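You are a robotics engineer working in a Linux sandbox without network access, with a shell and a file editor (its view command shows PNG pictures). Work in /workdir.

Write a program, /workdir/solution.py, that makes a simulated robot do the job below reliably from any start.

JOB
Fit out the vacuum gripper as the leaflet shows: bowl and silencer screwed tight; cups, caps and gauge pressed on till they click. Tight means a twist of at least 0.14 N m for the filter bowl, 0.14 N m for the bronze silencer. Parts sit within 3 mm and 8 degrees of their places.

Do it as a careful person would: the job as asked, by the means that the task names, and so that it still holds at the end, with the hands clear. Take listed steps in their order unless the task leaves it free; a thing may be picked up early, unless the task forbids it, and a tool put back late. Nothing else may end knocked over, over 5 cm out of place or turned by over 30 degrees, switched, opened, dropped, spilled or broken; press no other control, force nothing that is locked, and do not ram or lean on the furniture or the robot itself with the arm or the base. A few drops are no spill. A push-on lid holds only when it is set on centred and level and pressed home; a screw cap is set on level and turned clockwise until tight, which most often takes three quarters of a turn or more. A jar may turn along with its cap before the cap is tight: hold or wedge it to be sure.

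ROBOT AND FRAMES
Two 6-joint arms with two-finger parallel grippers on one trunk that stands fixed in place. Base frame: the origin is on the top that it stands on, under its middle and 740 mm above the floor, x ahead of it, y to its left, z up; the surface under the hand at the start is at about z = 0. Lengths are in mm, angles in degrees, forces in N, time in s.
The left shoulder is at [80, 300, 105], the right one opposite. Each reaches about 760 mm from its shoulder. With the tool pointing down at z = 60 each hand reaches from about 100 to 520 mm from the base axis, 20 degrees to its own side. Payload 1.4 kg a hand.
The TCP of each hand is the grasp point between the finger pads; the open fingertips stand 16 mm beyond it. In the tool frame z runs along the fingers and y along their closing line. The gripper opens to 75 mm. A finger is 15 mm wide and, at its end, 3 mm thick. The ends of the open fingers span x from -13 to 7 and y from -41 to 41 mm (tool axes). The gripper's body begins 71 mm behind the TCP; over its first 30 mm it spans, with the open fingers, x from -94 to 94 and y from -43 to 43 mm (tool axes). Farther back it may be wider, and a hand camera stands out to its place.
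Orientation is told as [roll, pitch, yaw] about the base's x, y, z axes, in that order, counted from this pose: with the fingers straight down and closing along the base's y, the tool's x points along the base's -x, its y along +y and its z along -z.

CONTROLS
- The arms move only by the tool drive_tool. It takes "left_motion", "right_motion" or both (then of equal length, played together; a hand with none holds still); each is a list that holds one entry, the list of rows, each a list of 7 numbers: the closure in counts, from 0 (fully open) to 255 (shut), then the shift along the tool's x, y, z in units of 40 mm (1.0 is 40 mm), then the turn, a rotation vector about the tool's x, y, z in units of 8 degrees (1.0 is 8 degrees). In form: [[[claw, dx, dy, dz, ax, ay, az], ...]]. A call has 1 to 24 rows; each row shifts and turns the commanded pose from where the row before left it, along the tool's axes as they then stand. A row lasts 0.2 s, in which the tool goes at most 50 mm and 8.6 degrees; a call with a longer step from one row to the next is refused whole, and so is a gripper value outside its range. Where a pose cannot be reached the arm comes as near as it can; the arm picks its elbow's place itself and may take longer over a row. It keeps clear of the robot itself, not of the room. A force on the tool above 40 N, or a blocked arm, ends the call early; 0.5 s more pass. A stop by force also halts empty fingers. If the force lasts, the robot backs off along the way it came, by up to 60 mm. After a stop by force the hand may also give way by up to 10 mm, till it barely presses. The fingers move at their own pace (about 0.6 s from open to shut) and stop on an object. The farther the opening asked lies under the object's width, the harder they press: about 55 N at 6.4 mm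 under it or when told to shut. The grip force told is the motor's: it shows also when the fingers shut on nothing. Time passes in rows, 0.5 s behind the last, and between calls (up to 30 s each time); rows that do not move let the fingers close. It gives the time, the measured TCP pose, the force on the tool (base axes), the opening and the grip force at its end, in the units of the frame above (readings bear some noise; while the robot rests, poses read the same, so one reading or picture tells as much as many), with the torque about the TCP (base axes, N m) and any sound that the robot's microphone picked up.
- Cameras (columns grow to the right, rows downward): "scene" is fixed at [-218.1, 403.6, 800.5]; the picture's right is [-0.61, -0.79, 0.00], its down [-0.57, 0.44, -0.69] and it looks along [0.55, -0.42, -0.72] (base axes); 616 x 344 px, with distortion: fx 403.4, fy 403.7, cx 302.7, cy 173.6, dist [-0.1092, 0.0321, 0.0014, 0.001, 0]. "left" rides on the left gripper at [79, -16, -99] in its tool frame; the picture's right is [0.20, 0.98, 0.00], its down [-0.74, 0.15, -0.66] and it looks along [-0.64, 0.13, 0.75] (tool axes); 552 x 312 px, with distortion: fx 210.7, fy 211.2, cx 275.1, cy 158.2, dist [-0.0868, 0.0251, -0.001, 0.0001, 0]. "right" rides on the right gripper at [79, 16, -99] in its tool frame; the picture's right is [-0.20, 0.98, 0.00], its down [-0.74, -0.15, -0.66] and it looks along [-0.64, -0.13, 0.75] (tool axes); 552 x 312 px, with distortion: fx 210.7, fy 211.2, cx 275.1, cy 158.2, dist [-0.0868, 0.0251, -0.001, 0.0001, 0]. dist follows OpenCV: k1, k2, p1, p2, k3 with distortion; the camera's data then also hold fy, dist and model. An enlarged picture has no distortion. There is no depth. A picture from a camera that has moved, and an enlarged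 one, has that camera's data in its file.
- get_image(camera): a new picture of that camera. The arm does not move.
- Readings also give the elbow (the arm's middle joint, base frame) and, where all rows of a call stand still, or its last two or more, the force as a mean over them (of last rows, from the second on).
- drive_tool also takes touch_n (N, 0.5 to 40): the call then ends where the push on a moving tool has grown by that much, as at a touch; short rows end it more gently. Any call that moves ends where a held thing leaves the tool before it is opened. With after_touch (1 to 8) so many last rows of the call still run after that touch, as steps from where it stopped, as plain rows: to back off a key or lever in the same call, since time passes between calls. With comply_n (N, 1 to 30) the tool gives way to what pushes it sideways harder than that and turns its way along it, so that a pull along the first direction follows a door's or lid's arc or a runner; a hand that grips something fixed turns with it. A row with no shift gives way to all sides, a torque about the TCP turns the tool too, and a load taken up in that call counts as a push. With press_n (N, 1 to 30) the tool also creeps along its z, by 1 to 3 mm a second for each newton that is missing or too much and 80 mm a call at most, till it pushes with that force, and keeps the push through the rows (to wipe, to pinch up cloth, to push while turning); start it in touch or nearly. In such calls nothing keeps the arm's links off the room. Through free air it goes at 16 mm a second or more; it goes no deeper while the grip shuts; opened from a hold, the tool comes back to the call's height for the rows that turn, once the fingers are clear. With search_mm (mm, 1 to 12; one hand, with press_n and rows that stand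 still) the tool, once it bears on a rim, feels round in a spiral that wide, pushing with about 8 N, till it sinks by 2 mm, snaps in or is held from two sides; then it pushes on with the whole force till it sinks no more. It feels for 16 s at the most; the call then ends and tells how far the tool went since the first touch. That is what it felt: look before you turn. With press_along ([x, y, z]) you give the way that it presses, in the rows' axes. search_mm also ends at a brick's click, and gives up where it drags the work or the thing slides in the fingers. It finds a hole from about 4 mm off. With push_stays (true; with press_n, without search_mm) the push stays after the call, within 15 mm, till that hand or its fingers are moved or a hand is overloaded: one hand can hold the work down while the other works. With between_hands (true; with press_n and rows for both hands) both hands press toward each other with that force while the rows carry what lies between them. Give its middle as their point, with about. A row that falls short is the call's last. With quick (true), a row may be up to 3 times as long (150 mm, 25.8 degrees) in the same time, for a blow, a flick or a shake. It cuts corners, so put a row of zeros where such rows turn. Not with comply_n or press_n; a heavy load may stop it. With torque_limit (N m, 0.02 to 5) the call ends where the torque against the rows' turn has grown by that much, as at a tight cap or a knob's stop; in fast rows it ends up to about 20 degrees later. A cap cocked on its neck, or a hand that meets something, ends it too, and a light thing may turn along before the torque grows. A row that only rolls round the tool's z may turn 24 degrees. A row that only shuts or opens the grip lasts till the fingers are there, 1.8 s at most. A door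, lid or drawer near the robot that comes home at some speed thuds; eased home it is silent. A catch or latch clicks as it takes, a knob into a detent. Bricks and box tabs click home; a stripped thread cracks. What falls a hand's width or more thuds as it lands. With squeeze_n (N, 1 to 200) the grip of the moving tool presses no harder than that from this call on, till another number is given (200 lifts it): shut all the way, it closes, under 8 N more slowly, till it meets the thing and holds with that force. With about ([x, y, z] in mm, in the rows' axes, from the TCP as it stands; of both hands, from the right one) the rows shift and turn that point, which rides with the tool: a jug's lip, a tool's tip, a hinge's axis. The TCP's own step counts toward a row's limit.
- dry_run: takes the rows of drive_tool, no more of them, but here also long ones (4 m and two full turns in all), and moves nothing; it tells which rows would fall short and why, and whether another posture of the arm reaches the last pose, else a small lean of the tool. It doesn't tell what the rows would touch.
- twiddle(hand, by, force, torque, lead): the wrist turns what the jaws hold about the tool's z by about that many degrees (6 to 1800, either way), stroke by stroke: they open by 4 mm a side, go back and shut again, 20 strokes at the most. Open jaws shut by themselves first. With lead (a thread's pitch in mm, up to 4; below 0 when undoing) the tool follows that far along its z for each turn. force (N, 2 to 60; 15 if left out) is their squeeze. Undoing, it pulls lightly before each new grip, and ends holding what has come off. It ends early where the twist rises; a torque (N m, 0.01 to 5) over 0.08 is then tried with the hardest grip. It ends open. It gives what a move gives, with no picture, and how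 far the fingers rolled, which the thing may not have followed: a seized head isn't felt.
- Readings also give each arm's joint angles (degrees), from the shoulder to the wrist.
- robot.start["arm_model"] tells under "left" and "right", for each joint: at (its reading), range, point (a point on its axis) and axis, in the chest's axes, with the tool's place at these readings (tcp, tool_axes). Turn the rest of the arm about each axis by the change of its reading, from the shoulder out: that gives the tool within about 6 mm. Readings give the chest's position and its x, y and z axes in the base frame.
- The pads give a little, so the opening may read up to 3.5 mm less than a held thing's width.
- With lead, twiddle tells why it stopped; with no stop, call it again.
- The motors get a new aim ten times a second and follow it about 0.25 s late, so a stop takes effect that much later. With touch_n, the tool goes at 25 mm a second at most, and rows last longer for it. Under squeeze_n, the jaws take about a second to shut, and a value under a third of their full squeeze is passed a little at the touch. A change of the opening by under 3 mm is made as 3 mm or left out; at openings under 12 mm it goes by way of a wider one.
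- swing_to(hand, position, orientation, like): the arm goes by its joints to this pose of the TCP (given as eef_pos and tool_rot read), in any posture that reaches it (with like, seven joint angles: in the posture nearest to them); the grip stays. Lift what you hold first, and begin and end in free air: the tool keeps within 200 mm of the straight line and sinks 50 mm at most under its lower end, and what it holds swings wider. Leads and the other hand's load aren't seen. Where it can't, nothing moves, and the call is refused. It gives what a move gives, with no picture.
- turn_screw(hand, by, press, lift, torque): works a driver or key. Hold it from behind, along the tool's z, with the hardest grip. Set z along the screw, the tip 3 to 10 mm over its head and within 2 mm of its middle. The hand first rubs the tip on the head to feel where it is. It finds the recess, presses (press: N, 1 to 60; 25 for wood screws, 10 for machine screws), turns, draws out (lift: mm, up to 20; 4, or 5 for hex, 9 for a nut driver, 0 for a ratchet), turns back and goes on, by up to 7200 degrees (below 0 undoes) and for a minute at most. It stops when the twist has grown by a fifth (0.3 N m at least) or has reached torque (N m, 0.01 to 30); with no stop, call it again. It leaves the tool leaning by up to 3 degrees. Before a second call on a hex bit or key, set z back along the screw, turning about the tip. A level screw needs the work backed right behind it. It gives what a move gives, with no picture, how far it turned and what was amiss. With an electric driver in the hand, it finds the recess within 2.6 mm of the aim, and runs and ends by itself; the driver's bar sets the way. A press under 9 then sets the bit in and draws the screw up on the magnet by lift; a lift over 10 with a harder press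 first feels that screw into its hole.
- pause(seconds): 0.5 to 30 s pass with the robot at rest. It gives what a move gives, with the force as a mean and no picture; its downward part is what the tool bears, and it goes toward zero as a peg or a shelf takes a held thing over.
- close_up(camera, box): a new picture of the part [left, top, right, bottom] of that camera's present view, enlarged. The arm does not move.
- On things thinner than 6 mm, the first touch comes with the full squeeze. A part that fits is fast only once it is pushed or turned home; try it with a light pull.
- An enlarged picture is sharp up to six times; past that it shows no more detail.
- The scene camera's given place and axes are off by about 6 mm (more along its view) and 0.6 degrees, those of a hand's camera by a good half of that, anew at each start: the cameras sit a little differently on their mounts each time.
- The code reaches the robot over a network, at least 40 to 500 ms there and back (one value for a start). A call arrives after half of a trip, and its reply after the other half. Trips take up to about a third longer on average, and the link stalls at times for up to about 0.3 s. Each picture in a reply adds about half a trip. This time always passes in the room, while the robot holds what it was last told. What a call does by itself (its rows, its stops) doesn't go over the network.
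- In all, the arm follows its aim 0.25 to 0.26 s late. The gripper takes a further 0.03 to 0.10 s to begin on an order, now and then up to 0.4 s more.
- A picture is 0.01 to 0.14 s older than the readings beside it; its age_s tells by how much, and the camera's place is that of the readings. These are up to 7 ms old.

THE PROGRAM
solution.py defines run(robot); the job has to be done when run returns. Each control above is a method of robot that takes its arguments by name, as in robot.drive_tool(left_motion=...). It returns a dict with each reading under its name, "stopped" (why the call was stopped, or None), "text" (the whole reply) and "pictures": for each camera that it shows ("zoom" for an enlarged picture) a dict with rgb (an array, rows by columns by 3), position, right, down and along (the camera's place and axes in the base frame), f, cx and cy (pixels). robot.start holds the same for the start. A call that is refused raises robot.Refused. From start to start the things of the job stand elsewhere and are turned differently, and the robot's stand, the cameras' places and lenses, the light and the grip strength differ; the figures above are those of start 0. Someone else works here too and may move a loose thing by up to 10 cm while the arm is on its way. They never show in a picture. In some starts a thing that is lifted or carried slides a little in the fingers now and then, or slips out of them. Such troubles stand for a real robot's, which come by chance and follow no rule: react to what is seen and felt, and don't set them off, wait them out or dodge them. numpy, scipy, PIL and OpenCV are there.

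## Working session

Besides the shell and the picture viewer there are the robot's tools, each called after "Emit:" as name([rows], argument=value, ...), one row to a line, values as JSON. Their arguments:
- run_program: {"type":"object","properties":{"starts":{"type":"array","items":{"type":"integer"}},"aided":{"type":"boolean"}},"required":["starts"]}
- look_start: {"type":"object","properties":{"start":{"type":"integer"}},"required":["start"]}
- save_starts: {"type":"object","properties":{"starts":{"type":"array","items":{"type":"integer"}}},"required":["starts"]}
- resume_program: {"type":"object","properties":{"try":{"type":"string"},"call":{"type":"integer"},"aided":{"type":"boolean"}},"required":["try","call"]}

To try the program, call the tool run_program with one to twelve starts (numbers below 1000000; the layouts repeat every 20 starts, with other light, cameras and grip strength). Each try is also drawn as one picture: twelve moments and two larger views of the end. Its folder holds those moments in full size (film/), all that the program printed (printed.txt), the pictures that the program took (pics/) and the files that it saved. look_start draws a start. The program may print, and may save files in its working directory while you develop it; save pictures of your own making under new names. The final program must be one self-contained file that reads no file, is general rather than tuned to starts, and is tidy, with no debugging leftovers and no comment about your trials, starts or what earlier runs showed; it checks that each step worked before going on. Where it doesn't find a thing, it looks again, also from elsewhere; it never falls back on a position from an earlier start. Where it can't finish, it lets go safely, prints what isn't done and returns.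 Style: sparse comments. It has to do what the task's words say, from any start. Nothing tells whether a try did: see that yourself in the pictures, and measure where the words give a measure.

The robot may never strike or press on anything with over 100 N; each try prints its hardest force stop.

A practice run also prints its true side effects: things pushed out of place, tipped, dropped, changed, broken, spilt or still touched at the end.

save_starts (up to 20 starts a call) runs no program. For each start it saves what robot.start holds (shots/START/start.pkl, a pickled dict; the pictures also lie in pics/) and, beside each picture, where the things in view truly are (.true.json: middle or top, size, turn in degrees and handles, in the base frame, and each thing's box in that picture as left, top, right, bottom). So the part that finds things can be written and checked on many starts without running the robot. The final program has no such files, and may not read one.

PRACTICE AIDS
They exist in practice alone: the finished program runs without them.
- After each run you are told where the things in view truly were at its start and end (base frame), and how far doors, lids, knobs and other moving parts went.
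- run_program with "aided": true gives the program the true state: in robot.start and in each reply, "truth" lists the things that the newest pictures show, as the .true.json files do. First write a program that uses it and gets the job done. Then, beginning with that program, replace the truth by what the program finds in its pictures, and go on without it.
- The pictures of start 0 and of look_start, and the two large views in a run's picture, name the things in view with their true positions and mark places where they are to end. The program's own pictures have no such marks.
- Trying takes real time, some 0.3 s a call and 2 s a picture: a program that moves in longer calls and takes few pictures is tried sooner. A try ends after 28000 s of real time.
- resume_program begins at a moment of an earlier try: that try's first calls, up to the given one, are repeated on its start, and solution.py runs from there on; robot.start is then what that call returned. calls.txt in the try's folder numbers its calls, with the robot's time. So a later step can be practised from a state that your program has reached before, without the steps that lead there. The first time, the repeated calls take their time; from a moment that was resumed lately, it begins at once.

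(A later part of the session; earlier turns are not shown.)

```bash
cd /workdir; for s in 60 64 67 70 73; do echo "=========== $s"; sed -n '/^cup plan/,$p' runs/021_start$s/log.txt | cut -c1-190; done
```

```text
=========== 60
cup plan 8.7 right tilt 7 at [181.  -59.   18.1] 712
   cup opening 0
   held 25.7 [ 1.  -0.1 -0.4  0.  -0.5  0. ]
   held 25.7 [ 0.  -0.  -0.1 -0.   0.  -0. ]
      [742] drive_tool: heard: snap
    home foot [ 0.7  1.8 25.1] lean [-0.9 -0.7] F [ 0.   0.9 14.9] tq [-33.  17.   0.] lag [-2.8  1.  36.5] w 31.9 t 1029.8
   result [ 0.7  0.3 -1.1  0.1  0.4  0. ]
saved 12 at call 747 t 1034.4
cup plan 9.6 right tilt 0 at [56.9 97.5 21.9] 747
   cup opening 31
      [756] drive_tool: stopped in row 1 (right hand): the held thing left the tool; the commanded pose is now the measured one
   held 30.6 [ 0.6  0.4  0.4  1.   0.9 -0. ]
   held 30.6 [ 0.3 -0.  -0.2  0.1 -0.2  0. ]
   blocked [-1.4 -3.5 37.7]
   held 30.6 [ 2.8  1.3  1.2  1.7 -2.7  0.1]
    no click foot [-0.  -1.3 21.2] lean [-0.7 -0.2] F [ 1.4  0.9 28.4] tq [-22.  40.  -2.] lag [-0.7 -0.9 55.1] w 31.5 t 1093.9
cup: it does not click 794
   set down 22.7 [160. -60.   0.] 0 798
   held 31.5 [ 1.1 -0.2  0.9 -0.2 -2.2  0.1]
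cup plan 8.1 right tilt 7 at [160.1 -59.7  18.1] 809
   cup opening 31
      [817] drive_tool: stopped in row 1 (right hand): the held thing left the tool; the commanded pose is now the measured one
   held 30.1 [ 0.9  0.1 -0.6  0.8 -0.5  0.1]
   held 31.7 [-0.6  0.3  0.7 -0.2 -0.1 -0. ]
      [840] drive_tool: heard: snap
    home foot [ 0.1  1.4 27. ] lean [-1.1 -0.5] F [-0.5 -1.5 13.3] tq [-13.  31.   3.] lag [-0.5  3.5 25.6] w 32.1 t 1147.7
   result [ 0.5 -0.1 -1.3 -0.   0.1 -0. ]
saved 13 at call 845 t 1152.0
cup plan 10.4 right tilt 7 at [279.1 103.   18.1] 845
   cup opening 29.5
      [856] drive_tool: stopped in row 1 (right hand): the held thing left the tool; the commanded pose is now the measured one
   held 28.2 [ 0.8 -1.3 -1.4 -1.2  1.4 -0.1]
   held 32.3 [-0.7  0.2  1.  -0.4 -1.9 -0.1]
      [877] drive_tool: heard: snap
    home foot [-0.5  1.1 27. ] lean [-0.4 -0.9] F [ 2.   0.6 15.8] tq [-33.  10.   3.] lag [-0.  -0.2 29.6] w 31.9 t 1192.9
   result [ 0.3  0.  -0.5  0.   0.2 -0. ]
saved 14 at call 882 t 1197.2
cup plan 20.5 left tilt 28 at [514.  156.6  18.1] 882
   cup opening 28
   held 28.4 [-0.  -0.4  0.3 -0.8  0.4 -0.4]
   held 30.8 [-0.7 -0.7  0.3 -0.3 -0.1 -0.2]
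   blocked [ 2.7 -2.5 40.9]
   held 32.8 [-0.6 -0.2 -0.4 -0.3  3.6 -0. ]
      [930] drive_tool: heard: snap
    home foot [ 0.9 -1.3 27.2] lean [-0.5  0.5] F [-6.8  7.9 16.2] tq [-28. -28.   9.] lag [ 3.6 -4.8 67.7] w 32.1 t 1262.6
   result [-0.4  0.6  0.4 -0.2  0.3 -0. ]
saved 15 at call 935 t 1267.8
=========== 64
cup plan 10.6 right tilt 14 at [218.5 -15.   19.4] 705
   cup opening 31
      [714] drive_tool: stopped in row 1 (right hand): the held thing left the tool; the commanded pose is now the measured one
   held 30.2 [ 1.1  0.  -0.3  0.  -0.3  0. ]
   held 32.3 [-0.5  0.4  0.4  0.2 -0.1  0. ]
      [737] drive_tool: heard: snap
    home foot [ 0.8  1.4 25.7] lean [-0.9 -0.7] F [-2.7 -1.7 17.1] tq [-13.   3.  -2.] lag [ 1.3  2.6 52.4] w 32.3 t 1017.2
   result [ 0.8 -0.2 -1.1 -0.   0.3  0. ]
saved 12 at call 742 t 1021.8
cup plan 10.4 right tilt 7 at [289.6  43.7  18.9] 742
   cup opening 29.5
   held 29.8 [-0.  -0.6 -0.3 -0.8 -0.8 -0.1]
   held 29.8 [-0.1  0.1  0.2 -0.1 -0.  -0. ]
      [768] drive_tool: stopped in row 3 (right hand): the held thing left the tool; the commanded pose is now the measured one
   blocked [-0.2 -1.  30.8]
   held 29.6 [ 1.5  1.2  6.8  2.2 -1.5  0.2]
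    no click foot [ 0.5  0.6 22.5] lean [-0.8 -0.4] F [-2.6 -0.2 25.8] tq [-10.  39.  -2.] lag [ 0.5  0.6 62.9] w 30.8 t 1084.6
cup: it does not click 792
      [793] drive_tool: heard: snap
      [796] drive_tool: heard: pop
   set down 26.8 [220. -80.   0.] 0 796
   held 30.6 [-0.2  0.4  2.6 -0.  -2.9  0.1]
cup plan 9.1 right tilt 7 at [220.7 -78.8  18.1] 807
   cup opening 29.5
      [815] drive_tool: stopped in row 1 (right hand): the held thing left the tool; the commanded pose is now the measured one
   held 29.8 [ 2.5  0.1 -3.2  0.3 -1.4  0. ]
   held 29.8 [ 0.2 -0.  -0.2 -0.1 -0.1 -0. ]
    no click foot [ 2.3 -0.8 22.5] lean [-1.  -0.3] F [2.  0.6 7.7] tq [-9.  4. -2.] lag [ 1.6  0.4 13.8] w 31.5 t 1136.0
cup: it does not click 836
   set down 22.1 [220. -80.   0.] 0 840
   held 31.5 [-0.7  2.4  7.3  3.1 -1.1  0.3]
cup plan 9.1 right tilt 7 at [220.3 -80.8  18.1] 852
   cup opening 29.5
      [860] drive_tool: stopped in row 1 (right hand): the held thing left the tool; the commanded pose is now the measured one
   held 28.1 [ 1.  -0.1 -0.5 -0.1 -0.5 -0. ]
   held 28.1 [ 0.1  0.1 -0.   0.1 -0.   0. ]
   blocked [ 3.6  2.3 31.1]
   held 27.9 [-3.1  1.6  7.8  2.2  4.1  0.3]
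      [894] drive_tool: heard: snap
    home foot [ 1.7  0.9 23.9] lean [-1.  -0.5] F [-2.6  0.1 16.1] tq [5. 1. 2.] lag [ 3.1  1.5 38.5] w 30.8 t 1201.6
   result [ 0.4  0.3 -1.6  0.   0.2 -0. ]
saved 13 at call 899 t 1206.3
cup plan 15.0 left tilt 21 at [456.2 139.1  18.1] 899
   cup opening 28
      [912] drive_tool: stopped in row 2 (left hand): the held thing left the tool; the commanded pose is now the measured one
   held 27.6 [ 0.8 -0.8  0.2 -1.7 -0.1 -0.6]
   held 27.6 [-0.2  0.4  0.1  0.5  0.1  0.2]
   blocked [ 2.9 -3.  39.6]
   held 27.7 [-2.5  0.5  0.5  0.1  3.8  0.2]
   blocked [ 6.1 -4.4 37.9]
      [942] held 0.53 121 [-4.   0.1 -0.3 -0.7  7.  -0.2]
   held 27.7 [-4.   0.1 -0.3 -0.7  7.  -0.2]
   blocked [ 2.5 -3.4 38.6]
      [953] held 0.54 123 [-2.   1.1  0.4  1.5  3.8  1.1]
   held 27.6 [-2.   1.1  0.4  1.5  3.8  1.1]
   blocked [ 3.4 -2.7 39.6]
      [964] held 0.52 111 [-1.8  0.9  0.3  1.4  4.3  1. ]
   held 27.6 [-1.8  0.9  0.3  1.4  4.3  1. ]
   blocked [ 3.3 -3.4 39.6]
      [976] held 0.53 112 [-3.4  0.6  1.7  1.7 -1.1  1.4]
   held 27.6 [-3.4  0.6  1.7  1.7 -1.1  1.4]
   blocked [ 5.  -4.7 40. ]
      [987] held 0.46 93 [-2.4  1.   3.1  2.  -7.5  2.2]
   held 27.6 [-2.4  1.   3.1  2.  -7.5  2.2]
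   blocked [ 2.8 -4.  42. ]
      [996] held 0.43 85 [ 2.   0.3 -0.3  1.8  2.5  0.7]
   held 27.6 [ 0.  0.  0.  0.  0. -0.]
    no click foot [ 2.9 -9.9 25.2] lean [-1.6  2. ] F [-1.4  1.4  9.8] tq [ 9. 20.  0.] lag [ 3.4 -8.6 34.6] w 20.1 t 1337.0
cup: it does not click 1012
   set down 28.8 [180. -60.   0.] 0 1016
      [1020] held 0.48 88 [-0.9  0.3  1.8  2.8  0.5  1.6]
   held 19.9 [-0.9  0.3  1.8  2.8  0.5  1.6]
cup plan 9.8 right tilt 7 at [179.3 -59.6  18.1] 1027
      [1034] loose 0.45 92 [-6.3 -0.8 -1.5  0.1 -0.3  0. ]
cup: it is no longer where it was 1034
cup plan 18.5 right tilt 21 at [494.  -25.8  18.1] 1038
   cup opening 28
      [1049] drive_tool: stopped in row 2 (right hand): the held thing left the tool; the commanded pose is now the measured one
   held 28.7 [-0.2 -0.3 -9.3 -0.2  3.3 -0.1]
   held 32.9 [ 1.3  0.6 -0.6  0.3 -3.3  0.1]
   blocked [ 2.1  2.9 40.6]
   held 33.8 [-3.5 -0.4  0.4 -0.6  5.3 -0.2]
      [1082] drive_tool: heard: snap
    home foot [ 1.6  0.9 26.7] lean [-0.9 -0.8] F [-5.8 -5.2 15.6] tq [ 0.  4. -3.] lag [-0.  -0.8 40.1] w 33.2 t 1423.9
   result [ 0.2 -0.6 -0.  -0.   0.1 -0. ]
saved 14 at call 1087 t 1428.5
cup plan 36.8 right tilt 47 at [179.9 -66.5  15.6] 1093
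   cup opening 0
   held 25.8 [ 0.6  0.2 -1.9  0.3  0.7 -0.2]
   held 31.2 [ 0.2 -0.2  1.1 -0.7 -0.3  0.5]
   blocked [ 2.6 -2.4 35.8]
   held 33.1 [ 4.4 -0.2  0.5 -0.2 -6.1  0.1]
    no click foot [ 2.2 -3.1 27.7] lean [-1.9  1.3] F [-6.9  2.6 12.9] tq [-11.  16.  -1.] lag [ 0.4 -3.3 32. ] w 32.5 t 1498.2
cup: it does not click 1138
   set down 28.0 [182.4 -62.    1.6] 10 1142
   held 32.5 [ 3.7  0.1  1.1  0.1 -5.6 -0.2]
cup plan 8.9 right tilt 7 at [178.8 -59.1  18.1] 1155
   cup opening 0
   held 25.6 [ 0.6  1.  -0.2  1.5 -0.7  0.2]
   held 30.8 [-0.4  0.7  0.5  0.7 -0.   0.1]
      [1187] drive_tool: heard: snap
    home foot [ 0.9  0.2 27.8] lean [-1.1 -0.5] F [ 1.9  2.4 15.3] tq [-30.  19.  -2.] lag [ 1.9  1.5 26.2] w 32.1 t 1561.1
   result [ 0.4 -0.5 -1.2 -0.1  0.2 -0. ]
saved 15 at call 1192 t 1565.3
=========== 67
cup plan 11.6 left tilt 14 at [191.5  70.2  18.7] 702
   cup opening 31
      [711] drive_tool: stopped in row 1 (left hand): the held thing left the tool; the commanded pose is now the measured one
   held 29.8 [ 0.6  0.9 -0.4  0.9  0.3  0.2]
   held 29.6 [ 0.4 -0.  -0.3  0.  -0.1  0. ]
      [737] drive_tool: heard: snap
    home foot [ 1.8 -1.  25.4] lean [-0.7  0.4] F [-5.7  3.2 16.8] tq [ -9. -23.  -3.] lag [ 1.2 -2.  50.2] w 32.2 t 997.6
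   result [ 0.9  0.1 -1.  -0.   0.1  0. ]
saved 12 at call 742 t 1002.5
cup plan 17.5 left tilt 21 at [468.7 201.1  17.1] 742
   cup opening 29.5
   held 29.9 [ 0.3 -0.9 -0.2 -1.9  0.4 -0.7]
   held 29.9 [-0.3 -0.1  0.1 -0.4  0.1 -0.1]
   blocked [ 4.7 -4.3 36.8]
   held 29.9 [-2.  -0.4  0.5 -0.5  2.6 -0.1]
   blocked [ 6.2 -5.7 35.9]
   held 29.9 [-4.3 -0.2  0.9 -1.1  6.6 -0.1]
   blocked [ 4.2 -4.  40.3]
   held 29.9 [-3.2 -0.5  0.3 -0.8  5.3 -0.1]
   blocked [ 2.6 -3.8 38.3]
   held 29.9 [ 0.3 -0.2  0.1 -0.4 -0.2 -0.3]
   blocked [ 4.1 -6.8 39.9]
      [837] held 0.54 117 [-3.1 -0.1  0.6 -0.7  4.3 -0. ]
   held 29.9 [-3.1 -0.1  0.6 -0.7  4.3 -0. ]
   blocked [ 3.9 -4.9 39.7]
      [849] held 0.54 113 [-1.7 -0.   2.8  2.2 -5.   1.2]
   held 29.9 [-1.7 -0.   2.8  2.2 -5.   1.2]
   blocked [ 5.5 -5.6 41.5]
      [859] held 0.40 85 [0.9 0.2 0.5 0.8 0.6 0.6]
   held 29.9 [ 0.  0.  0. -0. -0. -0.]
    no click foot [-1.1 -4.1 27.5] lean [-1.   0.8] F [-5.5  4.1 14.1] tq [22.  7.  6.] lag [-0.3 -3.8 53.7] w 20.3 t 1156.6
cup: it does not click 881
   set down 27.4 [180. -60.   0.] 0 885
      [889] held 0.38 71 [ 1.6  1.7  0.1  1.5 -2.2  0.9]
   held 20.2 [ 0.  0.  0. -0. -0. -0.]
cup plan 10.6 right tilt 14 at [180.8 -60.9  18.1] 897
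      [904] loose 0.49 101 [-13.3   2.1  -5.3  -0.1  -0.1   0. ]
cup: it is no longer where it was 904
cup plan 17.4 left tilt 21 at [297.1 270.9  18.1] 908
   cup opening 29.5
      [917] drive_tool: stopped in row 1 (left hand): the held thing left the tool; the commanded pose is now the measured one
      [918] drive_tool: stopped in row 1 (left hand): the held thing left the tool; the commanded pose is now the measured one
   held 28.3 [ 0.4 -0.4 -0.  -1.3  0.4 -0.5]
   held 28.3 [ 0.1 -0.1 -0.1 -0.2 -0.1 -0.1]
   blocked [ 5.  -4.3 38.3]
   held 28.3 [-5.3 -0.1  0.8 -0.2  7.8  0.2]
   blocked [ 4.2 -4.3 38.9]
   held 28.3 [-0.4  1.  -0.5  1.   9.1  0.9]
   blocked [ 5.4 -5.9 40.9]
      [958] held 0.53 116 [-7.7 -0.3  0.2 -0.9  2.4 -0.7]
   held 28.3 [-7.7 -0.3  0.2 -0.9  2.4 -0.7]
   blocked [ 3.9 -2.4 42.2]
      [970] held 0.47 103 [-0.8  0.2  0.7  0.9 -2.   0.7]
   held 28.3 [-0.8  0.2  0.7  0.9 -2.   0.7]
   blocked [ 5.1 -6.6 41. ]
      [984] held 0.40 88 [-0.5  0.4  1.5  1.2 -5.   0.9]
   held 28.3 [-0.  0.  0.  0.  0.  0.]
    no click foot [ 2.9  2.1 29.5] lean [-1.3  0.4] F [-2.8  3.5  6.5] tq [ 6. 11. -2.] lag [ 2.1  3.4 24.3] w 20.5 t 1304.2
cup: it does not click 1004
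   set down 23.8 [140. -60.   0.] 0 1008
      [1012] held 0.45 91 [ 1.2  1.  -0.2  2.6 -2.2  2.1]
   held 20.5 [ 1.2  1.  -0.2  2.6 -2.2  2.1]
cup plan 10.6 right tilt 14 at [140.4 -61.2  18.1] 1019
      [1026] loose 0.52 116 [ 5.  -6.1 -0.1  0.2 -0.2  0. ]
      [1029] loose 0.40 101 [ 2.1 -1.5  2.9 -0.5  0.4 -0. ]
cup: it is not between the fingers 1029
cup plan 19.8 left tilt 28 at [340.3 174.7  18.1] 1033
   cup opening 29.5
      [1044] drive_tool: stopped in row 1 (left hand): the held thing left the tool; the commanded pose is now the measured one
   held 28.9 [-0.1  1.1  0.2  0.6 -0.4  0.3]
   held 31.4 [-0.7 -0.2  0.3  0.3  0.3  0.2]
      [1067] drive_tool: heard: snap
    home foot [ 2.1 -1.  26.6] lean [-0.6  0.7] F [-5.1  4.8 16.6] tq [ -6. -12.   4.] lag [ 2.5  0.8 58. ] w 32.4 t 1392.3
   result [-0.6 -0.5 -0.4  0.1  0.3  0. ]
saved 13 at call 1072 t 1397.3
cup plan 36.4 right tilt 47 at [147.3 -64.9  15.6] 1077
   cup opening 28
   held 28.2 [ 0.4 -0.1 -0.1  1.3 -1.  -0.9]
   held 28.2 [ 0.2  0.4  0.1  0.9 -0.4 -0.7]
   blocked [ 4.2  0.8 39.5]
   held 28.2 [ 3.1  1.2  0.7  1.4 -5.2 -0.7]
   blocked [ 3.9 -1.1 37.1]
   held 28.2 [ 3.5  0.2  1.3  0.3 -6.5  0.4]
      [1133] drive_tool: stopped in row 3 (right hand): the held thing left the tool; the commanded pose is now the measured one
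   blocked [ 1.5 -1.2 36.3]
   held 27.8 [ 3.2 -0.1  3.3 -0.1 -7.6  0.9]
    no click foot [ 3.7  1.  32.7] lean [-2.1 -0.5] F [-3.3 -2.9 11. ] tq [-15.   8.   4.] lag [ 5.5 -0.3 52.1] w 18.5 t 1501.2
cup: it does not click 1152
   set down 70.6 [123.  116.9  28. ] 108 1156
      [1160] held 0.52 72 [ 0.5 -0.4  4.6 -0.1 -2.3  0.4]
   held 18.5 [ 0.5 -0.4  4.6 -0.1 -2.3  0.4]
cup plan 37.9 right tilt 47 at [120.8 102.4  15.6] 1167
   cup opening 28
   held 28.8 [ 1.2  0.2 -1.6  0.9 -0.4 -0.7]
   held 28.8 [ 0.1  0.4 -0.2  1.  -0.2 -0.7]
   blocked [ 3.7 -0.3 36.9]
   held 28.8 [ 3.   0.7  1.   1.1 -4.3 -0.6]
      [1218] drive_tool: heard: snap
    home foot [ 2.6 -1.  22.7] lean [-1.5  0.3] F [-10.   -4.4  15. ] tq [ -4. -30.   3.] lag [ 5.  -3.5 63.7] w 32.0 t 1583.8
   result [ 0.  -0.3  0.3  0.   0.6  0. ]
saved 14 at call 1223 t 1588.8
cup plan 62.7 right tilt 36 at [224.3 -41.7  19.2] 1223
   cup opening 0
   held 24.6 [ 0.7 -0.5 -0.4  0.6 -1.5 -0.6]
   set down 33.0 [162.4 -62.    1.6] 10 1235
   held 24.6 [ 0.1  0.3  0.6  0.4  0.2 -0.5]
cup plan 9.5 right tilt 7 at [159.1 -59.1  18.1] 1247
   cup opening 0
   held 25.4 [ 0.9 -0.1 -0.7  0.7 -0.3  0.1]
   held 28.9 [-3.3  0.8  2.1  0.4  3.3 -0. ]
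   blocked [ 4.1  0.3 39.9]
   held 32.4 [-1.3 -0.4 -0.3 -0.6  2.2 -0.2]
      [1293] drive_tool: heard: snap
    home foot [ 0.3  0.2 27.4] lean [-1.  -0.8] F [ 0.3  0.6 16. ] tq [-40.   9.  -4.] lag [ 0.7 -2.5 34.4] w 31.8 t 1683.5
   result [ 0.3 -0.9 -1.1 -0.   0.6 -0. ]
saved 15 at call 1298 t 1687.9
=========== 70
cup plan 9.0 left tilt 7 at [213.  332.   18.1] 660
   cup opening 0
   held 25.2 [ 1.2 -0.6 -0.7 -0.9  0.1 -0.1]
   held 25.2 [-0.2 -0.1  0.2 -0.2  0.1 -0. ]
      [690] drive_tool: heard: snap
    home foot [ 1.1 -1.2 25.7] lean [-1.1  0.8] F [-0.1  0.4 17.4] tq [ 6. 34.  2.] lag [ 2.9 -0.8 38.8] w 32.2 t 1078.9
   result [ 0.2 -0.3 -1.7  0.2  0.3  0. ]
saved 12 at call 695 t 1083.7
cup plan 10.5 left tilt 14 at [457.5 279.5  18.1] 695
   cup opening 31
      [703] drive_tool: stopped in row 1 (left hand): the held thing left the tool; the commanded pose is now the measured one
      [704] drive_tool: stopped in row 1 (left hand): the held thing left the tool; the commanded pose is now the measured one
   held 31.1 [ 0.3 -0.9  0.4 -1.4  0.6 -0.3]
   held 31.1 [ 0.7  0.2 -0.5  0.2  0.   0. ]
      [725] drive_tool: heard: snap
    home foot [ 0.9 -1.2 24. ] lean [-0.7  0.8] F [-2.1  2.6 14.6] tq [20. 24. -3.] lag [ 1.1 -0.5 45. ] w 31.9 t 1125.4
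   result [ 0.1 -0.4 -1.3  0.2  0.4 -0. ]
saved 13 at call 730 t 1130.5
cup plan 9.2 left tilt 0 at [134.2 186.8  18.1] 730
   cup opening 29.5
      [740] drive_tool: stopped in row 1 (left hand): the held thing left the tool; the commanded pose is now the measured one
   held 28.6 [ 0.9  0.5 -0.9  0.9 -0.5 -0. ]
   held 32.5 [-0.5 -0.1  0.7  0.3  0.1 -0. ]
      [762] drive_tool: heard: snap
    home foot [ 0.1 -1.  26.7] lean [-0.9  0.8] F [ 2.4  0.4 16.6] tq [38. 12. -2.] lag [ 0.6 -0.5 28.6] w 32.2 t 1173.6
   result [-0.2  0.2  0.   0.1  0.3  0. ]
saved 14 at call 767 t 1178.2
cup plan 22.8 left tilt 28 at [248.3 214.5  18.1] 767
   cup opening 28
      [776] drive_tool: stopped in row 1 (left hand): the held thing left the tool; the commanded pose is now the measured one
   held 28.0 [ 0.2  0.3 -0.3  0.2  0.3  0.1]
cup: no free way 777
   held 31.6 [-0.8 -0.4  0.3  0.2  0.2  0.1]
      [805] drive_tool: heard: snap
    home foot [ 0.8  0.2 26.9] lean [-1.   0.7] F [-4.6  2.1 15.9] tq [62. 21.  9.] lag [-0.4  1.5 39.2] w 32.2 t 1234.0
   result [ 1.2  0.3  0.2  0.1  0.3 -0. ]
saved 15 at call 810 t 1239.0
=========== 73
cup plan 14.4 left tilt 21 at [359.6 331.7  18.1] 671
   cup opening 28
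      [681] drive_tool: stopped in row 1 (left hand): the held thing left the tool; the commanded pose is now the measured one
   held 27.5 [ 0.5 -1.2  0.2 -0.6 -0.5 -0.2]
   held 32.0 [-0.2 -0.   0.2  0.3 -0.2  0.1]
      [706] drive_tool: heard: snap
    home foot [ 0.5 -0.6 24.9] lean [-0.3  0.3] F [-6.1  5.3 16.4] tq [-14. -10.  -3.] lag [ 1.2  1.1 63.8] w 32.2 t 1087.5
   result [ 0.8 -0.5  0.1  0.2  0.1  0. ]
saved 12 at call 711 t 1093.0
cup plan 12.2 right tilt 14 at [ 279.6 -232.1   18.1] 711
   cup opening 0
   held 25.9 [ 0.5  0.5 -0.3  0.8 -0.2  0.2]
   held 25.9 [ 0.3 -0.  -0.1  0.2  0.1  0.1]
      [748] drive_tool: heard: snap
    home foot [ 3.   0.9 27.5] lean [-1.1 -0.5] F [-2.2 -0.5 17.2] tq [ 18. -14.  -1.] lag [ 3.9 -1.6 36.5] w 32.2 t 1150.1
   result [-0.3  0.2 -0.9  0.   0.1 -0. ]
saved 13 at call 753 t 1154.9
cup plan 12.3 left tilt 14 at [319.2 223.9  18.1] 753
   cup opening 31
      [764] drive_tool: stopped in row 1 (left hand): the held thing left the tool; the commanded pose is now the measured one
   held 29.4 [ 0.7 -0.5 -0.5  0.3  0.2  0.1]
   held 31.4 [-0.6  0.1  0.7  0.5 -0.5  0.1]
      [787] drive_tool: heard: snap
    home foot [ 0.8  0.5 28.4] lean [ 0.1 -0.5] F [0.4 0.8 3.5] tq [-6. 10. -2.] lag [-0.5  0.7 17.7] w 32.8 t 1202.0
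   result [ 1.2 -0.2 -0.4  0.1  0.3  0. ]
saved 14 at call 792 t 1206.4
cup plan 20.0 right tilt 21 at [154.  211.2  18.1] 792
   cup opening 29.5
      [805] drive_tool: stopped in row 1 (right hand): the held thing left the tool; the commanded pose is now the measured one
   held 29.2 [ 1.5  0.5  0.7  1.1 -0.6  0.4]
   held 31.4 [-0.8  0.2  0.5 -0.3 -0.1 -0.1]
      [830] drive_tool: heard: snap
    home foot [ 0.8  1.2 29.4] lean [-1.1 -0.7] F [-5.8 -3.1 19.5] tq [ 31. -38.   1.] lag [ 0.9  1.6 36. ] w 32.4 t 1264.3
   result [-0.8  0.2 -0.1  0.   0.1 -0. ]
saved 15 at call 835 t 1269.2
```

```bash
cd /workdir; cat dev/l3.py; cat dev/base.py; cat dev/util.py | head -60; python3 dev/l3.py 021_start67 750 800 | cut -c1-200
```

```text
import pickle,sys,glob,numpy as np
np.set_printoptions(suppress=True,linewidth=200,precision=1)
run=glob.glob(f'/workdir/runs/{sys.argv[1]}*')[0];L=pickle.load(open(run+'/log.pkl','rb'));off=int(sys.argv[4]) if len(sys.argv)>4 else 0
for i,(n,k,r) in enumerate(L,1+off):
    if int(sys.argv[2])<=i<=int(sys.argv[3]):
        side='left' if 'left_motion' in k or k.get('camera')=='left' else 'right'
        if n=='drive_tool':
            rows=np.array(k[side+'_motion'][0]);o={a:b for a,b in k.items() if 'motion' not in a}
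            print(i,side[0],len(rows),(rows[:,1:].sum(0)*[40,40,40,8,8,8]),o or '',np.array(r[side+'_eef_pos']),np.array(r[side+'_tool_rot']),'F',np.array(r[side+'_wrist_force']),'w',r[side+'_width'],r[side+'_grip_force'],r['stopped'] or '','SNAP'*('heard' in r['text']))
        else: print(i,n,r['text'][:200] if n=='dry_run' else '')
import glob
exec(''.join(open(f).read() for f in sorted(glob.glob('src/[a-z]_*.py')))+open('dev/util.py').read())
def truth(s):
    return json.load(open(f'shots/{s%20}/pics/000_scene.true.json'))['things']
def tiles(s):
    return pickle.load(open(f'runs/018_start{s}/tiles.pkl','rb'))
S=[20,22,23,26,30,32,33,36,37,38]
import pickle, json, glob, os, time, sys
np.set_printoptions(suppress=True,linewidth=200,precision=2)
def show(view,fits=(),k=2,crop=None,pts=None,gamma=.8):
    im=(255*(view.rgb[:,:,::-1]/255)**gamma).astype(np.uint8)
    im=cv2.resize(im,None,fx=k,fy=k,interpolation=cv2.INTER_CUBIC)
    U=[]
    for f in fits:
        u,n,_=view.trace(f.M,*f.outline());U.append(u[view.shows(u)])
    if pts is not None: U.append(pts)
    for j,u in enumerate(U):
        for x,y in u:
            if abs(x)<5000 and abs(y)<5000: cv2.circle(im,(int((x+.5)*k*8-4),int((y+.5)*k*8-4)),7,[(0,255,0),(255,0,255),(0,255,255)][j%3],-1,cv2.LINE_AA,3)
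    if crop is not None:
        x,y,w,h=crop;im=cv2.getRectSubPix(im,(w,h),(float(x*k),float(y*k)))
    return im
def mosaic(ims,n,name='pics/a.png',scale=1):
    h=max(i.shape[0] for i in ims);w=max(i.shape[1] for i in ims)
    ims=[np.pad(i,((0,h-i.shape[0]),(0,w-i.shape[1]),(0,0))) for i in ims]
    ims+= [ims[0]*0]*(-len(ims)%n)
    m=np.vstack([np.hstack(ims[i:i+n]) for i in range(0,len(ims),n)])
    if scale!=1: m=cv2.resize(m,None,fx=scale,fy=scale,interpolation=cv2.INTER_AREA)
    cv2.imwrite(name,m)
def label(im,t):
    im=np.ascontiguousarray(im);cv2.putText(im,t,(3,14),0,.45,(0,0,0),3);cv2.putText(im,t,(3,14),0,.45,(255,255,255),1);return im
def load(run,call,cam='zoom'):
    b=f'{run}/pics/{call:03d}_{cam}';j=json.load(open(b+'.json'));j['rgb']=cv2.imread(b+'.png')[:,:,::-1];return View(j)
def zooms(run):
    return sorted(int(os.path.basename(f).split('_')[0]) for f in glob.glob(run+'/pics/*_zoom.png'))
def vload(f):
    d=pickle.load(open(f,'rb'));T=d['T'];v=View(dict(rgb=d['rgb'],f=d['f'],cx=d['middle'][0],cy=d['middle'][1],position=T[:3,3],right=T[:3,0],down=T[:3,1],along=T[:3,2]))
    v.masked=np.unpackbits(d['masked'])[:v.masked.size].reshape(v.masked.shape);v.d=d;return v
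def tintpic(v):
    m=tint_maps(v);im=np.zeros(v.rgb.shape,np.uint8);im[m['table']]=(120,60,0)
    im[m['plain']]=(110,110,110);im[m['dark']&~m['light']]=(0,0,0);im[m['dark']&m['light']]=(60,60,60);im[m['white']]=(255,255,255);im[m['white']&m['glass']]=(200,200,200)
    im[m['red']]=(0,0,255);im[m['green']]=(0,200,0);im[m['warm']]=(0,200,255);return im
750 l 2 [ 1.3 -1.  -2.2  0.   0.1  0.3]  [463.6 220.8  24.3] [  0.1 -19.1 -10.5] F [-0.1 -0.9  0.4] w 55.1 0.0  
751 l 2 [ 0.2 -0.5 -1.7  0.1 -0.1  0.2]  [463.3 220.8  24.1] [  0.1 -19.1 -10.8] F [1.8 0.4 1.1] w 55.1 0.0  
752 l 2 [-0.1 -0.5 -1.8  0.1 -0.1 -0. ]  [462.3 220.5  24.3] [  0.1 -18.9 -10.9] F [ 2.1 -0.2  0.3] w 55.1 0.0  
753 l 1 [ 0.  0. -0. -0. -0. -0.] {'squeeze_n': 12} [460.2 221.3  25.1] [ -0.1 -18.8 -10.8] F [1.  0.  1.1] w 30.0 2.5  
754 l 5 [ -9.8  -0.1 -28.4   0.   -0.    0. ]  [459.7 220.6  52. ] [ -0.1 -18.4 -10.9] F [-0.5 -0.2 -0.5] w 29.9 2.4  
755 close_up 
756 dry_run every row is in reach
757 l 13 [-143.1 -247.6  -43.9   12.2   -3.5   38.8]  [417.9 -43.1 127.8] [  2.  -19.7 -52.5] F [-6.7  6.2 -4. ] w 29.9 2.9  
758 dry_run every row is in reach
759 close_up 
760 close_up 
761 l 3 [ 2.2 -4.   7.9 -0.1 -0.2  0. ]  [416.1 -45.7 115.2] [  1.7 -19.1 -52.4] F [ 2.4 -2.6  1.1] w 29.9 2.8  
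762 close_up 
763 l 2 [-0.9 -1.  -3.  -0.2 -0.4  0.1]  [413.9 -46.  116.3] [  1.9 -19.3 -52.6] F [ 2.8 -2.6  0.3] w 29.9 2.3  
764 close_up 
765 l 2 [-0.9  0.6 -1.3 -0.2 -0.3  0.1]  [414.8 -46.5 119.4] [  1.9 -19.7 -52.7] F [ 5.1 -6.2  1.8] w 29.9 2.6  
766 l 2 [ 1.   0.1  2.3 -0.2 -0.   0.1]  [414.8 -47.1 116. ] [  1.9 -19.6 -52.6] F [ 1.2 -1.5  0.7] w 29.9 2.8  
767 l 2 [ 1.3  0.3  2.2 -0.2 -0.1  0.1]  [414.9 -46.5 114. ] [  2.3 -20.1 -52.7] F [ 2.4 -2.5  1.1] w 29.9 2.8  
768 l 2 [ 1.   0.1  2.2  0.   0.2 -0. ]  [414.2 -45.6 114.2] [  2.3 -20.  -52.7] F [-1.6  1.6 -1.7] w 29.9 2.4  
769 l 2 [ 0.4  0.1  2.5  0.   0.1 -0. ]  [414.7 -45.9 114.2] [  2.3 -20.1 -52.7] F [0.4 0.8 0.1] w 29.9 2.2  
770 l 3 [ 2.6 -0.3  7.5  0.   0.2 -0. ]  [416.1 -47.3 111.7] [  2.5 -20.7 -52.7] F [0.5 0.6 1.6] w 30.0 2.9  
771 l 3 [ 2.5 -0.2  7.5  0.1  0.6 -0. ]  [419.  -49.8 110.3] [  2.7 -21.7 -52.8] F [ 1.  -1.1  3.3] w 29.9 2.3  
772 l 4 [-13.5   1.1 -21.7  -0.3  -2.3   0.1]  [417.1 -47.9 112.2] [  2.5 -20.1 -52.7] F [-2.9  2.8 -3.6] w 29.9 2.1  
773 close_up 
774 close_up 
775 l 2 [-0.5 -0.2 -4.9 -0.2 -1.4 -0. ]  [416.4 -47.1 112.8] [  2.6 -20.9 -52.7] F [ 2.5 -3.1  0.4] w 29.9 2.7  
776 close_up 
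777 l 2 [-1.2 -0.2 -4.5 -0.1 -0.9  0. ]  [417.3 -49.3 131.9] [  3.1 -24.  -53. ] F [ 2.8 -1.   0.7] w 29.9 2.0  
778 close_up 
779 l 4 [ 8.2 -0.3 11.2  0.2  0.9 -0. ]  [414.9 -46.8 114.4] [  2.9 -22.8 -52.9] F [ 3.  -3.1  1.4] w 29.9 2.0  
780 close_up 
781 l 2 [-1.1  0.9 -2.2  0.   0.2 -0. ]  [415.  -46.3 121.5] [  2.9 -22.8 -52.9] F [-3.8  3.9 -2.4] w 29.9 2.3  
782 l 2 [ 0.9  0.2  2.9  0.   0.2 -0. ]  [415.8 -47.  120.9] [  3.  -23.  -52.9] F [-0.4  1.4 -0.5] w 29.9 2.8  
783 l 2 [ 1.4  0.1  2.2  0.1  0.3 -0. ]  [414.8 -47.1 116.1] [  2.9 -22.3 -52.9] F [ 3.  -2.6  1.2] w 29.9 2.9  
784 l 2 [-0.3  0.8 -0.7  0.  -0.1 -0. ]  [416.  -46.8 116. ] [  2.9 -22.3 -52.8] F [-2.5  1.7 -0.6] w 29.9 2.1  
785 l 2 [ 1.2 -0.1  2.2  0.  -0.1 -0. ]  [416.2 -46.6 112.9] [  2.8 -22.2 -52.8] F [ 2.9 -2.5  1.2] w 29.9 3.2  
786 l 2 [ 1.2 -0.3  2.2 -0.  -0.1  0. ]  [416.4 -46.  112.4] [  2.8 -22.7 -52.7] F [ 1.8 -2.4  2.3] w 29.9 2.6  
787 l 2 [ 1.  -0.6  2.2 -0.   0.2  0. ]  [416.4 -46.1 112. ] [  2.9 -23.1 -52.7] F [ 2.4 -1.7  3.5] w 30.0 3.0  
788 l 2 [ 1.  -0.5  2.2  0.   0.4  0. ]  [416.3 -46.3 111.5] [  3.  -23.2 -52.8] F [-0.7  0.1  0.2] w 30.0 2.8  
789 l 3 [ 2.9 -0.3  7.3  0.1  0.5 -0. ]  [417.2 -47.7 111. ] [  3.1 -23.4 -52.9] F [ 3.5 -3.4  5.3] w 30.0 2.7  
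790 l 3 [ 2.7 -0.3  7.   0.1  0.6 -0. ]  [421.4 -51.6 108.3] [  3.3 -24.4 -52.9] F [-1.   0.6  2.1] w 29.9 2.5  
791 l 4 [-17.2   3.5 -21.8  -0.8  -3.3   0. ]  [419.7 -49.4 110.5] [  3.1 -23.2 -52.8] F [-2.5  2.5 -2.6] w 29.9 2.6  
792 close_up 
793 close_up 
794 l 2 [-0.7 -0.8 -4.8 -0.6 -3.5  0.1]  [418.7 -49.1 110.5] [  3.6 -26.1 -53. ] F [ 2.8 -3.2  0.8] w 29.9 2.8  
795 close_up 
796 l 2 [-1.1 -0.8 -4.8 -0.4 -1.8  0.1]  [416.5 -47.3 110.9] [  4.1 -27.2 -53.2] F [ 1.9 -2.7 -0.6] w 29.9 2.6  
797 close_up 
798 l 2 [-3.3 -0.7 -3.3 -0.2 -1.1  0. ]  [419.9 -51.5 130.6] [  4.8 -30.8 -53.6] F [0.2 0.1 0.5] w 29.9 3.3  
799 close_up 
800 l 5 [10.6 -1.9 10.5  0.2  1.1 -0.1]  [415.5 -48.1 114. ] [  4.6 -29.3 -53.5] F [0.2 0.  0. ] w 29.9 2.5  
```

```bash
cd /workdir; python3 dev/l3.py 021_start60 720 743 | grep -v close_up | cut -c1-200; echo; python3 dev/l3.py 021_start70 668 691 | grep -v close_up| cut -c1-200; echo;  python3 dev/l3.py 021_start73 720 749 | grep -v close_up| cut -c1-200; echo; python3 dev/l3.py 021_start73 680 707 | grep -v close_up| cut -c1-200
```

```text
720 r 2 [ 1.6 -1.8  0.3  0.1  0.3  0.2]  [176.4 -34.5  32.3] [  2.1 -12.1  68.8] F [-0.5 -0.1  1.2] w 55.0 0.1  
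721 r 1 [ 0.  0.  0.  0.  0. -0.] {'squeeze_n': 12} [176.9 -35.5  31. ] [  1.8 -11.8  68.7] F [-1.2 -1.1  0.2] w 27.3 6.4  
722 r 5 [ -6.    0.9 -29.7   0.   -0.   -0. ]  [176.3 -35.9  56.2] [  1.9 -11.4  68.8] F [ 0.2  1.3 -1.1] w 25.7 8.3  
724 dry_run every row is in reach
725 r 10 [-139.4 -135.2  -59.9    6.7   -3.6   29.9]  [353.  -32.7 131. ] [  2.8 -11.5  37.6] F [-5.7 -4.4 -3.7] w 25.7 8.3  
726 dry_run every row is in reach
729 r 3 [-1.  -4.3  8.7  0.1  0.1 -0. ]  [357.2 -33.9 124.8] [  2.5 -11.3  37.8] F [-1.3 -0.9 -1.7] w 25.7 8.1  
731 r 2 [ 0.1 -0.2  2.5 -0.1 -0.   0. ]  [358.3 -33.9 122.3] [  2.5 -11.3  37.7] F [-0.3  0.7  1.4] w 25.7 8.4  
732 r 2 [ 0.6  0.2  2.4 -0.1 -0.   0. ]  [358.  -34.5 117.4] [  2.6 -11.1  37.7] F [2.  2.8 2.3] w 25.7 8.7  
733 r 2 [ 0.2  0.4  2.5 -0.  -0.1  0. ]  [357.8 -34.  117. ] [  2.5 -11.   37.8] F [1.8 1.2 2.7] w 25.7 8.3  
734 r 2 [ 0.3  0.1  2.4 -0.1 -0.2  0. ]  [357.8 -34.1 116.9] [  2.5 -11.3  37.8] F [1.7 2.3 3.9] w 25.7 8.7  
735 r 2 [ 0.3  0.2  2.5 -0.1 -0.   0. ]  [357.8 -34.5 116.9] [  2.8 -11.9  37.7] F [3.1 1.7 4.1] w 25.7 8.8  
736 r 3 [ 1.4 -0.3  8.   0.1  0.3  0. ]  [358.2 -32.6 112.7] [  2.9 -12.2  37.8] F [1.2 1.1 2.1] w 30.1 32.9  
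737 r 1 [ 0. -0.  0. -0. -0. -0.] {'squeeze_n': 50} [358.3 -32.9 106.3] [  2.9 -11.7  37.8] F [-0.2 -1.   1.4] w 31.9 55.4  
738 r 2 [ 0.9 -0.2  2.5  0.1  0.2 -0. ]  [358.5 -33.  106.3] [  2.9 -11.7  37.8] F [1.9 1.6 4.3] w 31.9 55.0  
739 r 3 [ 1.4 -0.3  8.   0.1  0.2 -0. ]  [358.5 -33.  105.8] [  2.9 -11.9  37.8] F [2.5 1.8 8.5] w 31.9 55.1  
740 r 3 [ 1.4 -0.3  8.   0.1  0.3 -0. ]  [358.4 -32.8 105. ] [  2.9 -12.3  37.8] F [ 2.3  2.3 11.3] w 31.9 55.4  
741 r 3 [ 1.4 -0.3  8.1  0.1  0.6  0. ]  [358.  -31.9 104.3] [  2.7 -12.4  37.9] F [ 1.4  1.6 13.8] w 31.9 54.6  
742 r 3 [ 1.4 -0.3  8.1  0.   0.6  0. ]  [358.2 -31.8 102.8] [  2.7 -12.5  37.8] F [ 0.   0.9 14.9] w 31.9 55.5  SNAP
743 r 5 [ -7.2   0.9 -32.9  -0.8  -3.3  -1.2]  [359.1 -32.6 105.5] [  2.8 -12.8  38.5] F [0.2 1.  2.7] w 31.9 55.2  

668 l 1 [-0.  0.  0. -0.  0.  0.] {'squeeze_n': 12} [228.4 328.1  30.2] [  2.  -11.1 -40.5] F [-1.5  1.3  1.7] w 28.8 10.9  
669 l 5 [ -5.7   1.  -29.6  -0.   -0.    0. ]  [226.5 328.   56.5] [  1.7 -10.8 -40.3] F [ 0.2  0.6 -0.5] w 25.2 9.6  
671 dry_run every row is in reach
672 l 12 [-253.1 -113.1  -27.1    1.7   -1.2   -2.8]  [360.4  95.8 133.9] [ -0.5 -12.3 -37.6] F [-1.2  1.4 -0.5] w 25.2 9.9  
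673 dry_run every row is in reach
676 l 4 [ 1.8 -0.8 10.4 -0.2  0.1  0. ]  [362.   92.8 125.7] [ -0.6 -12.7 -37.6] F [-0.1 -0.3  0.2] w 25.2 9.5  
678 l 2 [ 3.  -0.1  2.6 -0.2  0.3  0. ]  [360.2  94.3 121.8] [  0.  -12.1 -37.8] F [ 0.2 -0.7  1.1] w 25.2 10.1  
680 l 2 [ 0.6 -0.2  2.4  0.1 -0.1 -0. ]  [359.6  94.7 118. ] [  0.  -11.9 -37.8] F [ 1.1 -0.1  0.1] w 25.2 9.4  
681 l 2 [ 0.2 -0.1  2.5  0.1 -0.2 -0. ]  [359.6  94.5 117.4] [  0.  -11.9 -37.8] F [ 2.8 -1.6  2.2] w 25.2 9.5  
682 l 2 [ 0.2 -0.   2.4  0.1 -0.2 -0. ]  [359.8  94.7 117.2] [  0.  -12.5 -37.8] F [ 0.4 -0.3  3.7] w 25.2 10.0  
683 l 2 [ 0.3 -0.2  2.5  0.1  0.2 -0. ]  [359.9  94.3 117. ] [  0.  -12.7 -37.8] F [ 2.3 -1.6  3.6] w 25.2 9.6  
684 l 3 [ 1.5  0.1  7.9  0.1  0.3 -0. ]  [360.4  93.8 106.9] [ -0.1 -12.5 -37.7] F [-2.8  2.1  1.3] w 32.5 16.6  
685 l 1 [0. 0. 0. 0. 0. 0.] {'squeeze_n': 50} [360.7  94.1 107.1] [  0.  -12.5 -37.7] F [0.7 0.5 2.8] w 32.2 50.5  
686 l 2 [ 0.9 -0.3  2.4  0.1  0.2 -0. ]  [360.6  94.  106.8] [ -0.1 -12.6 -37.7] F [-0.7  0.9  4.6] w 32.2 50.9  
687 l 3 [ 1.6  0.   7.9  0.   0.2 -0. ]  [360.6  93.7 106.4] [ -0.1 -12.7 -37.7] F [ 3.3 -1.9  9.6] w 32.2 50.8  
688 l 3 [ 1.6  0.   7.9  0.   0.3 -0. ]  [360.8  94.1 105.9] [ -0.1 -13.3 -37.7] F [ 1.8 -1.2 12.8] w 32.2 50.7  
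689 l 3 [ 1.5  0.   8.1  0.   0.7 -0. ]  [360.6  93.8 105. ] [  0.  -13.6 -37.7] F [ 0.3  0.4 15. ] w 32.2 50.6  
690 l 3 [ 1.5  0.1  8.1  0.1  0.8 -0. ]  [360.6  93.2 103.7] [ -0.1 -13.6 -37.7] F [-0.1  0.4 17.4] w 32.2 50.6  SNAP
691 l 5 [ -7.1   0.1 -34.3  -0.5  -4.1  -0.8]  [360.9  93.4 106.7] [  0.  -14.2 -37.4] F [ 1.5 -1.   3.9] w 31.9 50.2  

721 r 2 [ 1.5 -0.9  1.7  0.5  0.3 -0.4]  [ 267.5 -253.    26.5] [ -5.2 -15.9 -51.1] F [-1.8 -0.6  0.8] w 55.0 0.1  
722 r 1 [ 0.  0.  0. -0. -0.  0.] {'squeeze_n': 12} [ 267.7 -252.5   26.5] [ -5.1 -16.  -51. ] F [0.5 0.6 2.2] w 29.4 3.8  
723 r 5 [ -8.5  -2.  -28.7  -0.   -0.    0. ]  [ 266.  -253.    53.1] [ -5.7 -15.7 -51. ] F [ 0.5 -0.5 -1.2] w 25.9 8.3  
725 dry_run every row is in reach
726 r 17 [-141.   103.6  -55.7  -16.9   -1.   -81.2]  [ 416.9 -166.3  125.4] [-3.4 -9.6 30.7] F [-2.5 -1.5 -1.4] w 25.9 8.0  
727 dry_run every row is in reach
730 r 3 [-1.   5.5  7.   0.3 -0.3 -0.1]  [ 418.5 -158.7  120. ] [ -3.6 -10.4  31.3] F [-0.4 -1.4  1.2] w 25.9 8.0  
732 r 2 [ 3.1 -0.2  1.9  0.2  0.3 -0.1]  [ 415.8 -160.3  113.3] [-3.7 -9.6 31.4] F [2.  0.4 1.6] w 25.9 8.1  
734 r 2 [-0.9 -0.9 -3.5  0.2 -0.3 -0. ]  [ 416.2 -160.4  116.4] [-3.7 -9.6 31.3] F [-0.6 -0.9 -1.9] w 25.9 8.3  
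736 r 2 [-0.2 -0.5 -0.8  0.1 -0.2 -0. ]  [ 417.2 -160.5  118.4] [ -4.  -10.2  31.3] F [1.8 1.6 0.5] w 25.9 8.1  
737 r 2 [ 0.7 -0.   0.4 -0.   0.1 -0. ]  [ 416.1 -160.7  118. ] [ -4.  -10.2  31.3] F [ 1.1  0.3 -1.1] w 25.9 8.0  
738 r 2 [ 0.3 -0.1  2.5 -0.   0.1 -0. ]  [ 416.  -160.7  117.7] [ -4.1 -10.1  31.4] F [3.3 0.9 2. ] w 25.9 7.7  
739 r 2 [ 0.3 -0.1  2.5 -0.1  0.1  0. ]  [ 416.7 -161.   116. ] [ -4.2 -10.2  31.4] F [0.3 1.1 1.2] w 25.9 7.8  
740 r 2 [ 0.5  0.2  2.4 -0.1  0.1  0. ]  [ 416.5 -161.3  112.9] [-4.1 -9.9 31.3] F [-1.7 -0.5 -1.3] w 25.9 8.1  
741 r 2 [ 0.3  0.3  2.5 -0.1 -0.1  0. ]  [ 417.1 -161.2  112.8] [ -4.1 -10.   31.3] F [-1.   0.9  0.7] w 25.9 8.6  
742 r 3 [ 1.5  0.5  7.9 -0.1  0.   0. ]  [ 419.2 -160.3  111.4] [ -4.2 -10.9  31.3] F [2.1 1.2 5.9] w 25.9 8.0  
743 r 3 [ 1.3  0.5  7.7 -0.1  0.5 -0. ]  [ 419.1 -160.4  102.2] [ -4.1 -10.9  31.2] F [-0.4 -0.1  4.6] w 32.5 16.0  
744 r 1 [ 0. -0. -0.  0.  0.  0.] {'squeeze_n': 50} [ 418.8 -160.   102.5] [ -4.1 -10.9  31.2] F [-1.3 -1.   2.6] w 32.2 44.7  
745 r 3 [ 1.3  0.5  7.7 -0.1  0.5 -0. ]  [ 419.  -160.3  102. ] [ -4.1 -10.9  31.2] F [-0.4 -0.4  6.4] w 32.2 44.3  
746 r 3 [ 1.3  0.5  7.7 -0.1  0.5 -0. ]  [ 419.3 -160.3  101.2] [ -4.1 -10.8  31.2] F [ 0.6  0.5 10.9] w 32.2 44.5  
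747 r 3 [ 1.3  0.5  7.7 -0.1  0.5 -0. ]  [ 419.  -160.1  100.8] [ -4.2 -11.3  31.2] F [-1.6 -0.8 13.3] w 32.2 44.8  
748 r 3 [ 1.2  0.5  7.6 -0.1  0.8 -0. ]  [ 418.9 -160.3  100.1] [ -4.1 -11.2  31.2] F [-2.2 -0.5 17.2] w 32.2 44.2  SNAP
749 r 5 [ -8.6  -3.1 -38.2   0.2  -4.   -0.4]  [ 418.7 -160.2  100.8] [ -4.1 -11.3  31.4] F [-3.3 -1.2 -2.6] w 32.2 45.3  

680 l 1 [ 0.  0. -0. -0. -0. -0.] {'squeeze_n': 12} [371.5 311.4  32.6] [ -1.6 -24.7  16.6] F [ 2.  -0.9  1.3] w 29.4 4.1  
681 l 5 [-12.6  -0.7 -28.    0.   -0.   -0. ]  [371.1 311.3  32.7] [ -1.6 -24.6  16.6] F [ 0.6  0.3 -0.8] w 27.5 6.0 stopped in row 1 (left hand): the held thing left the tool; the commanded pose is n
683 dry_run every row is in reach
684 l 17 [-178.5 -367.8  -26.5   26.2    0.2   61.6]  [410.4 -57.5 136. ] [  0.6 -25.3 -51.1] F [ 6.5 -5.8  3.3] w 32.0 16.3  
685 dry_run every row is in reach
688 l 3 [ 2.4 -0.8  7.9  0.1  0.1 -0. ]  [409.8 -57.9 124.1] [  0.4 -24.5 -51. ] F [-1.5  1.6 -1.2] w 32.6 14.6  
690 l 2 [ 0.7 -0.2  2.3  0.1 -0.2 -0. ]  [410.3 -58.8 124.1] [  0.4 -24.8 -51.1] F [ 2.3 -0.4  0.6] w 32.6 14.8  
691 l 2 [ 1.3 -0.1  2.1  0.   0.  -0. ]  [410.6 -58.7 118.6] [  0.4 -24.5 -51.1] F [ 2.4 -1.8  0.3] w 32.6 14.7  
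692 l 2 [ 1.2 -0.2  2.1  0.  -0.2 -0. ]  [410.3 -58.3 117. ] [  0.4 -24.6 -51. ] F [ 2.8 -1.1  0.8] w 32.6 14.5  
693 l 1 [-0.  0. -0.  0. -0. -0.] {'squeeze_n': 50} [410.3 -58.4 116.9] [  0.4 -24.7 -51. ] F [ 2.9 -1.   2. ] w 32.2 45.4  
694 l 2 [ 1.4 -0.2  3.4  0.  -0.  -0. ]  [411.3 -57.1 112.3] [  0.3 -24.8 -50.8] F [-2.5  3.2  0.3] w 32.2 45.3  
695 l 2 [ 0.7 -1.2  2.4  0.   0.  -0. ]  [410.6 -58.6 111.3] [  0.3 -24.8 -51. ] F [-1.5  1.5  0. ] w 32.2 45.2  
696 l 2 [ 1.1 -0.3  2.2 -0.   0.   0. ]  [410.3 -59.  111.3] [  0.3 -24.9 -51. ] F [ 1.6 -1.7  1.6] w 32.2 45.4  
697 l 2 [ 1.1  0.   2.2 -0.   0.1  0. ]  [410.3 -58.9 111.2] [  0.4 -25.2 -51. ] F [ 2.1 -2.3  3.9] w 32.2 45.3  
698 l 3 [ 3.1  0.   7.4  0.   0.2 -0. ]  [410.1 -58.9 110.8] [  0.5 -25.9 -51. ] F [ 1.  -1.2  4.8] w 32.2 45.1  
699 l 3 [ 3.2  0.   7.6  0.1  0.7 -0. ]  [410.  -59.2 110.1] [  0.5 -25.9 -51. ] F [ 1.6 -1.2  6.1] w 32.2 45.6  
700 l 3 [ 3.2  0.   7.6  0.1  0.7 -0. ]  [409.9 -59.1 109.6] [  0.5 -25.9 -51. ] F [-2.3  3.1  6.2] w 32.2 45.8  
701 l 3 [ 3.2  0.   7.6  0.1  0.7 -0. ]  [409.9 -59.6 109.3] [  0.4 -25.9 -51. ] F [ 1.  -0.7 10.2] w 32.2 45.6  
702 l 3 [ 3.2  0.   7.6  0.   0.7 -0. ]  [410.2 -59.5 108.4] [  0.4 -25.9 -51. ] F [-4.3  3.7 11.4] w 32.2 45.3  
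703 l 3 [ 3.2  0.   7.6  0.   0.7 -0. ]  [410.4 -59.7 108. ] [  0.4 -26.  -51. ] F [-2.6  3.1 14.6] w 32.2 45.4  
704 l 3 [ 3.2 -0.   7.6  0.   0.7 -0. ]  [410.2 -59.8 107.2] [  0.4 -26.  -50.9] F [-3.4  2.8 14.7] w 32.2 45.5  
705 l 3 [ 2.2  0.   5.4  0.1  0.7 -0. ]  [410.3 -59.9 106.8] [  0.3 -25.9 -50.9] F [-5.1  4.7 16. ] w 32.2 45.6  
706 l 2 [ 1.1 -0.   2.9  0.   0.7 -0. ]  [410.7 -59.4 105.8] [  0.3 -25.2 -50.8] F [-6.1  5.3 16.4] w 32.2 45.5  SNAP
707 l 8 [-25.7   1.7 -61.2  -0.7  -5.7  -0. ]  [410.8 -58.2 110.1] [  0.5 -25.4 -50.8] F [-0.8  0.7  0.4] w 32.2 46.2  
```

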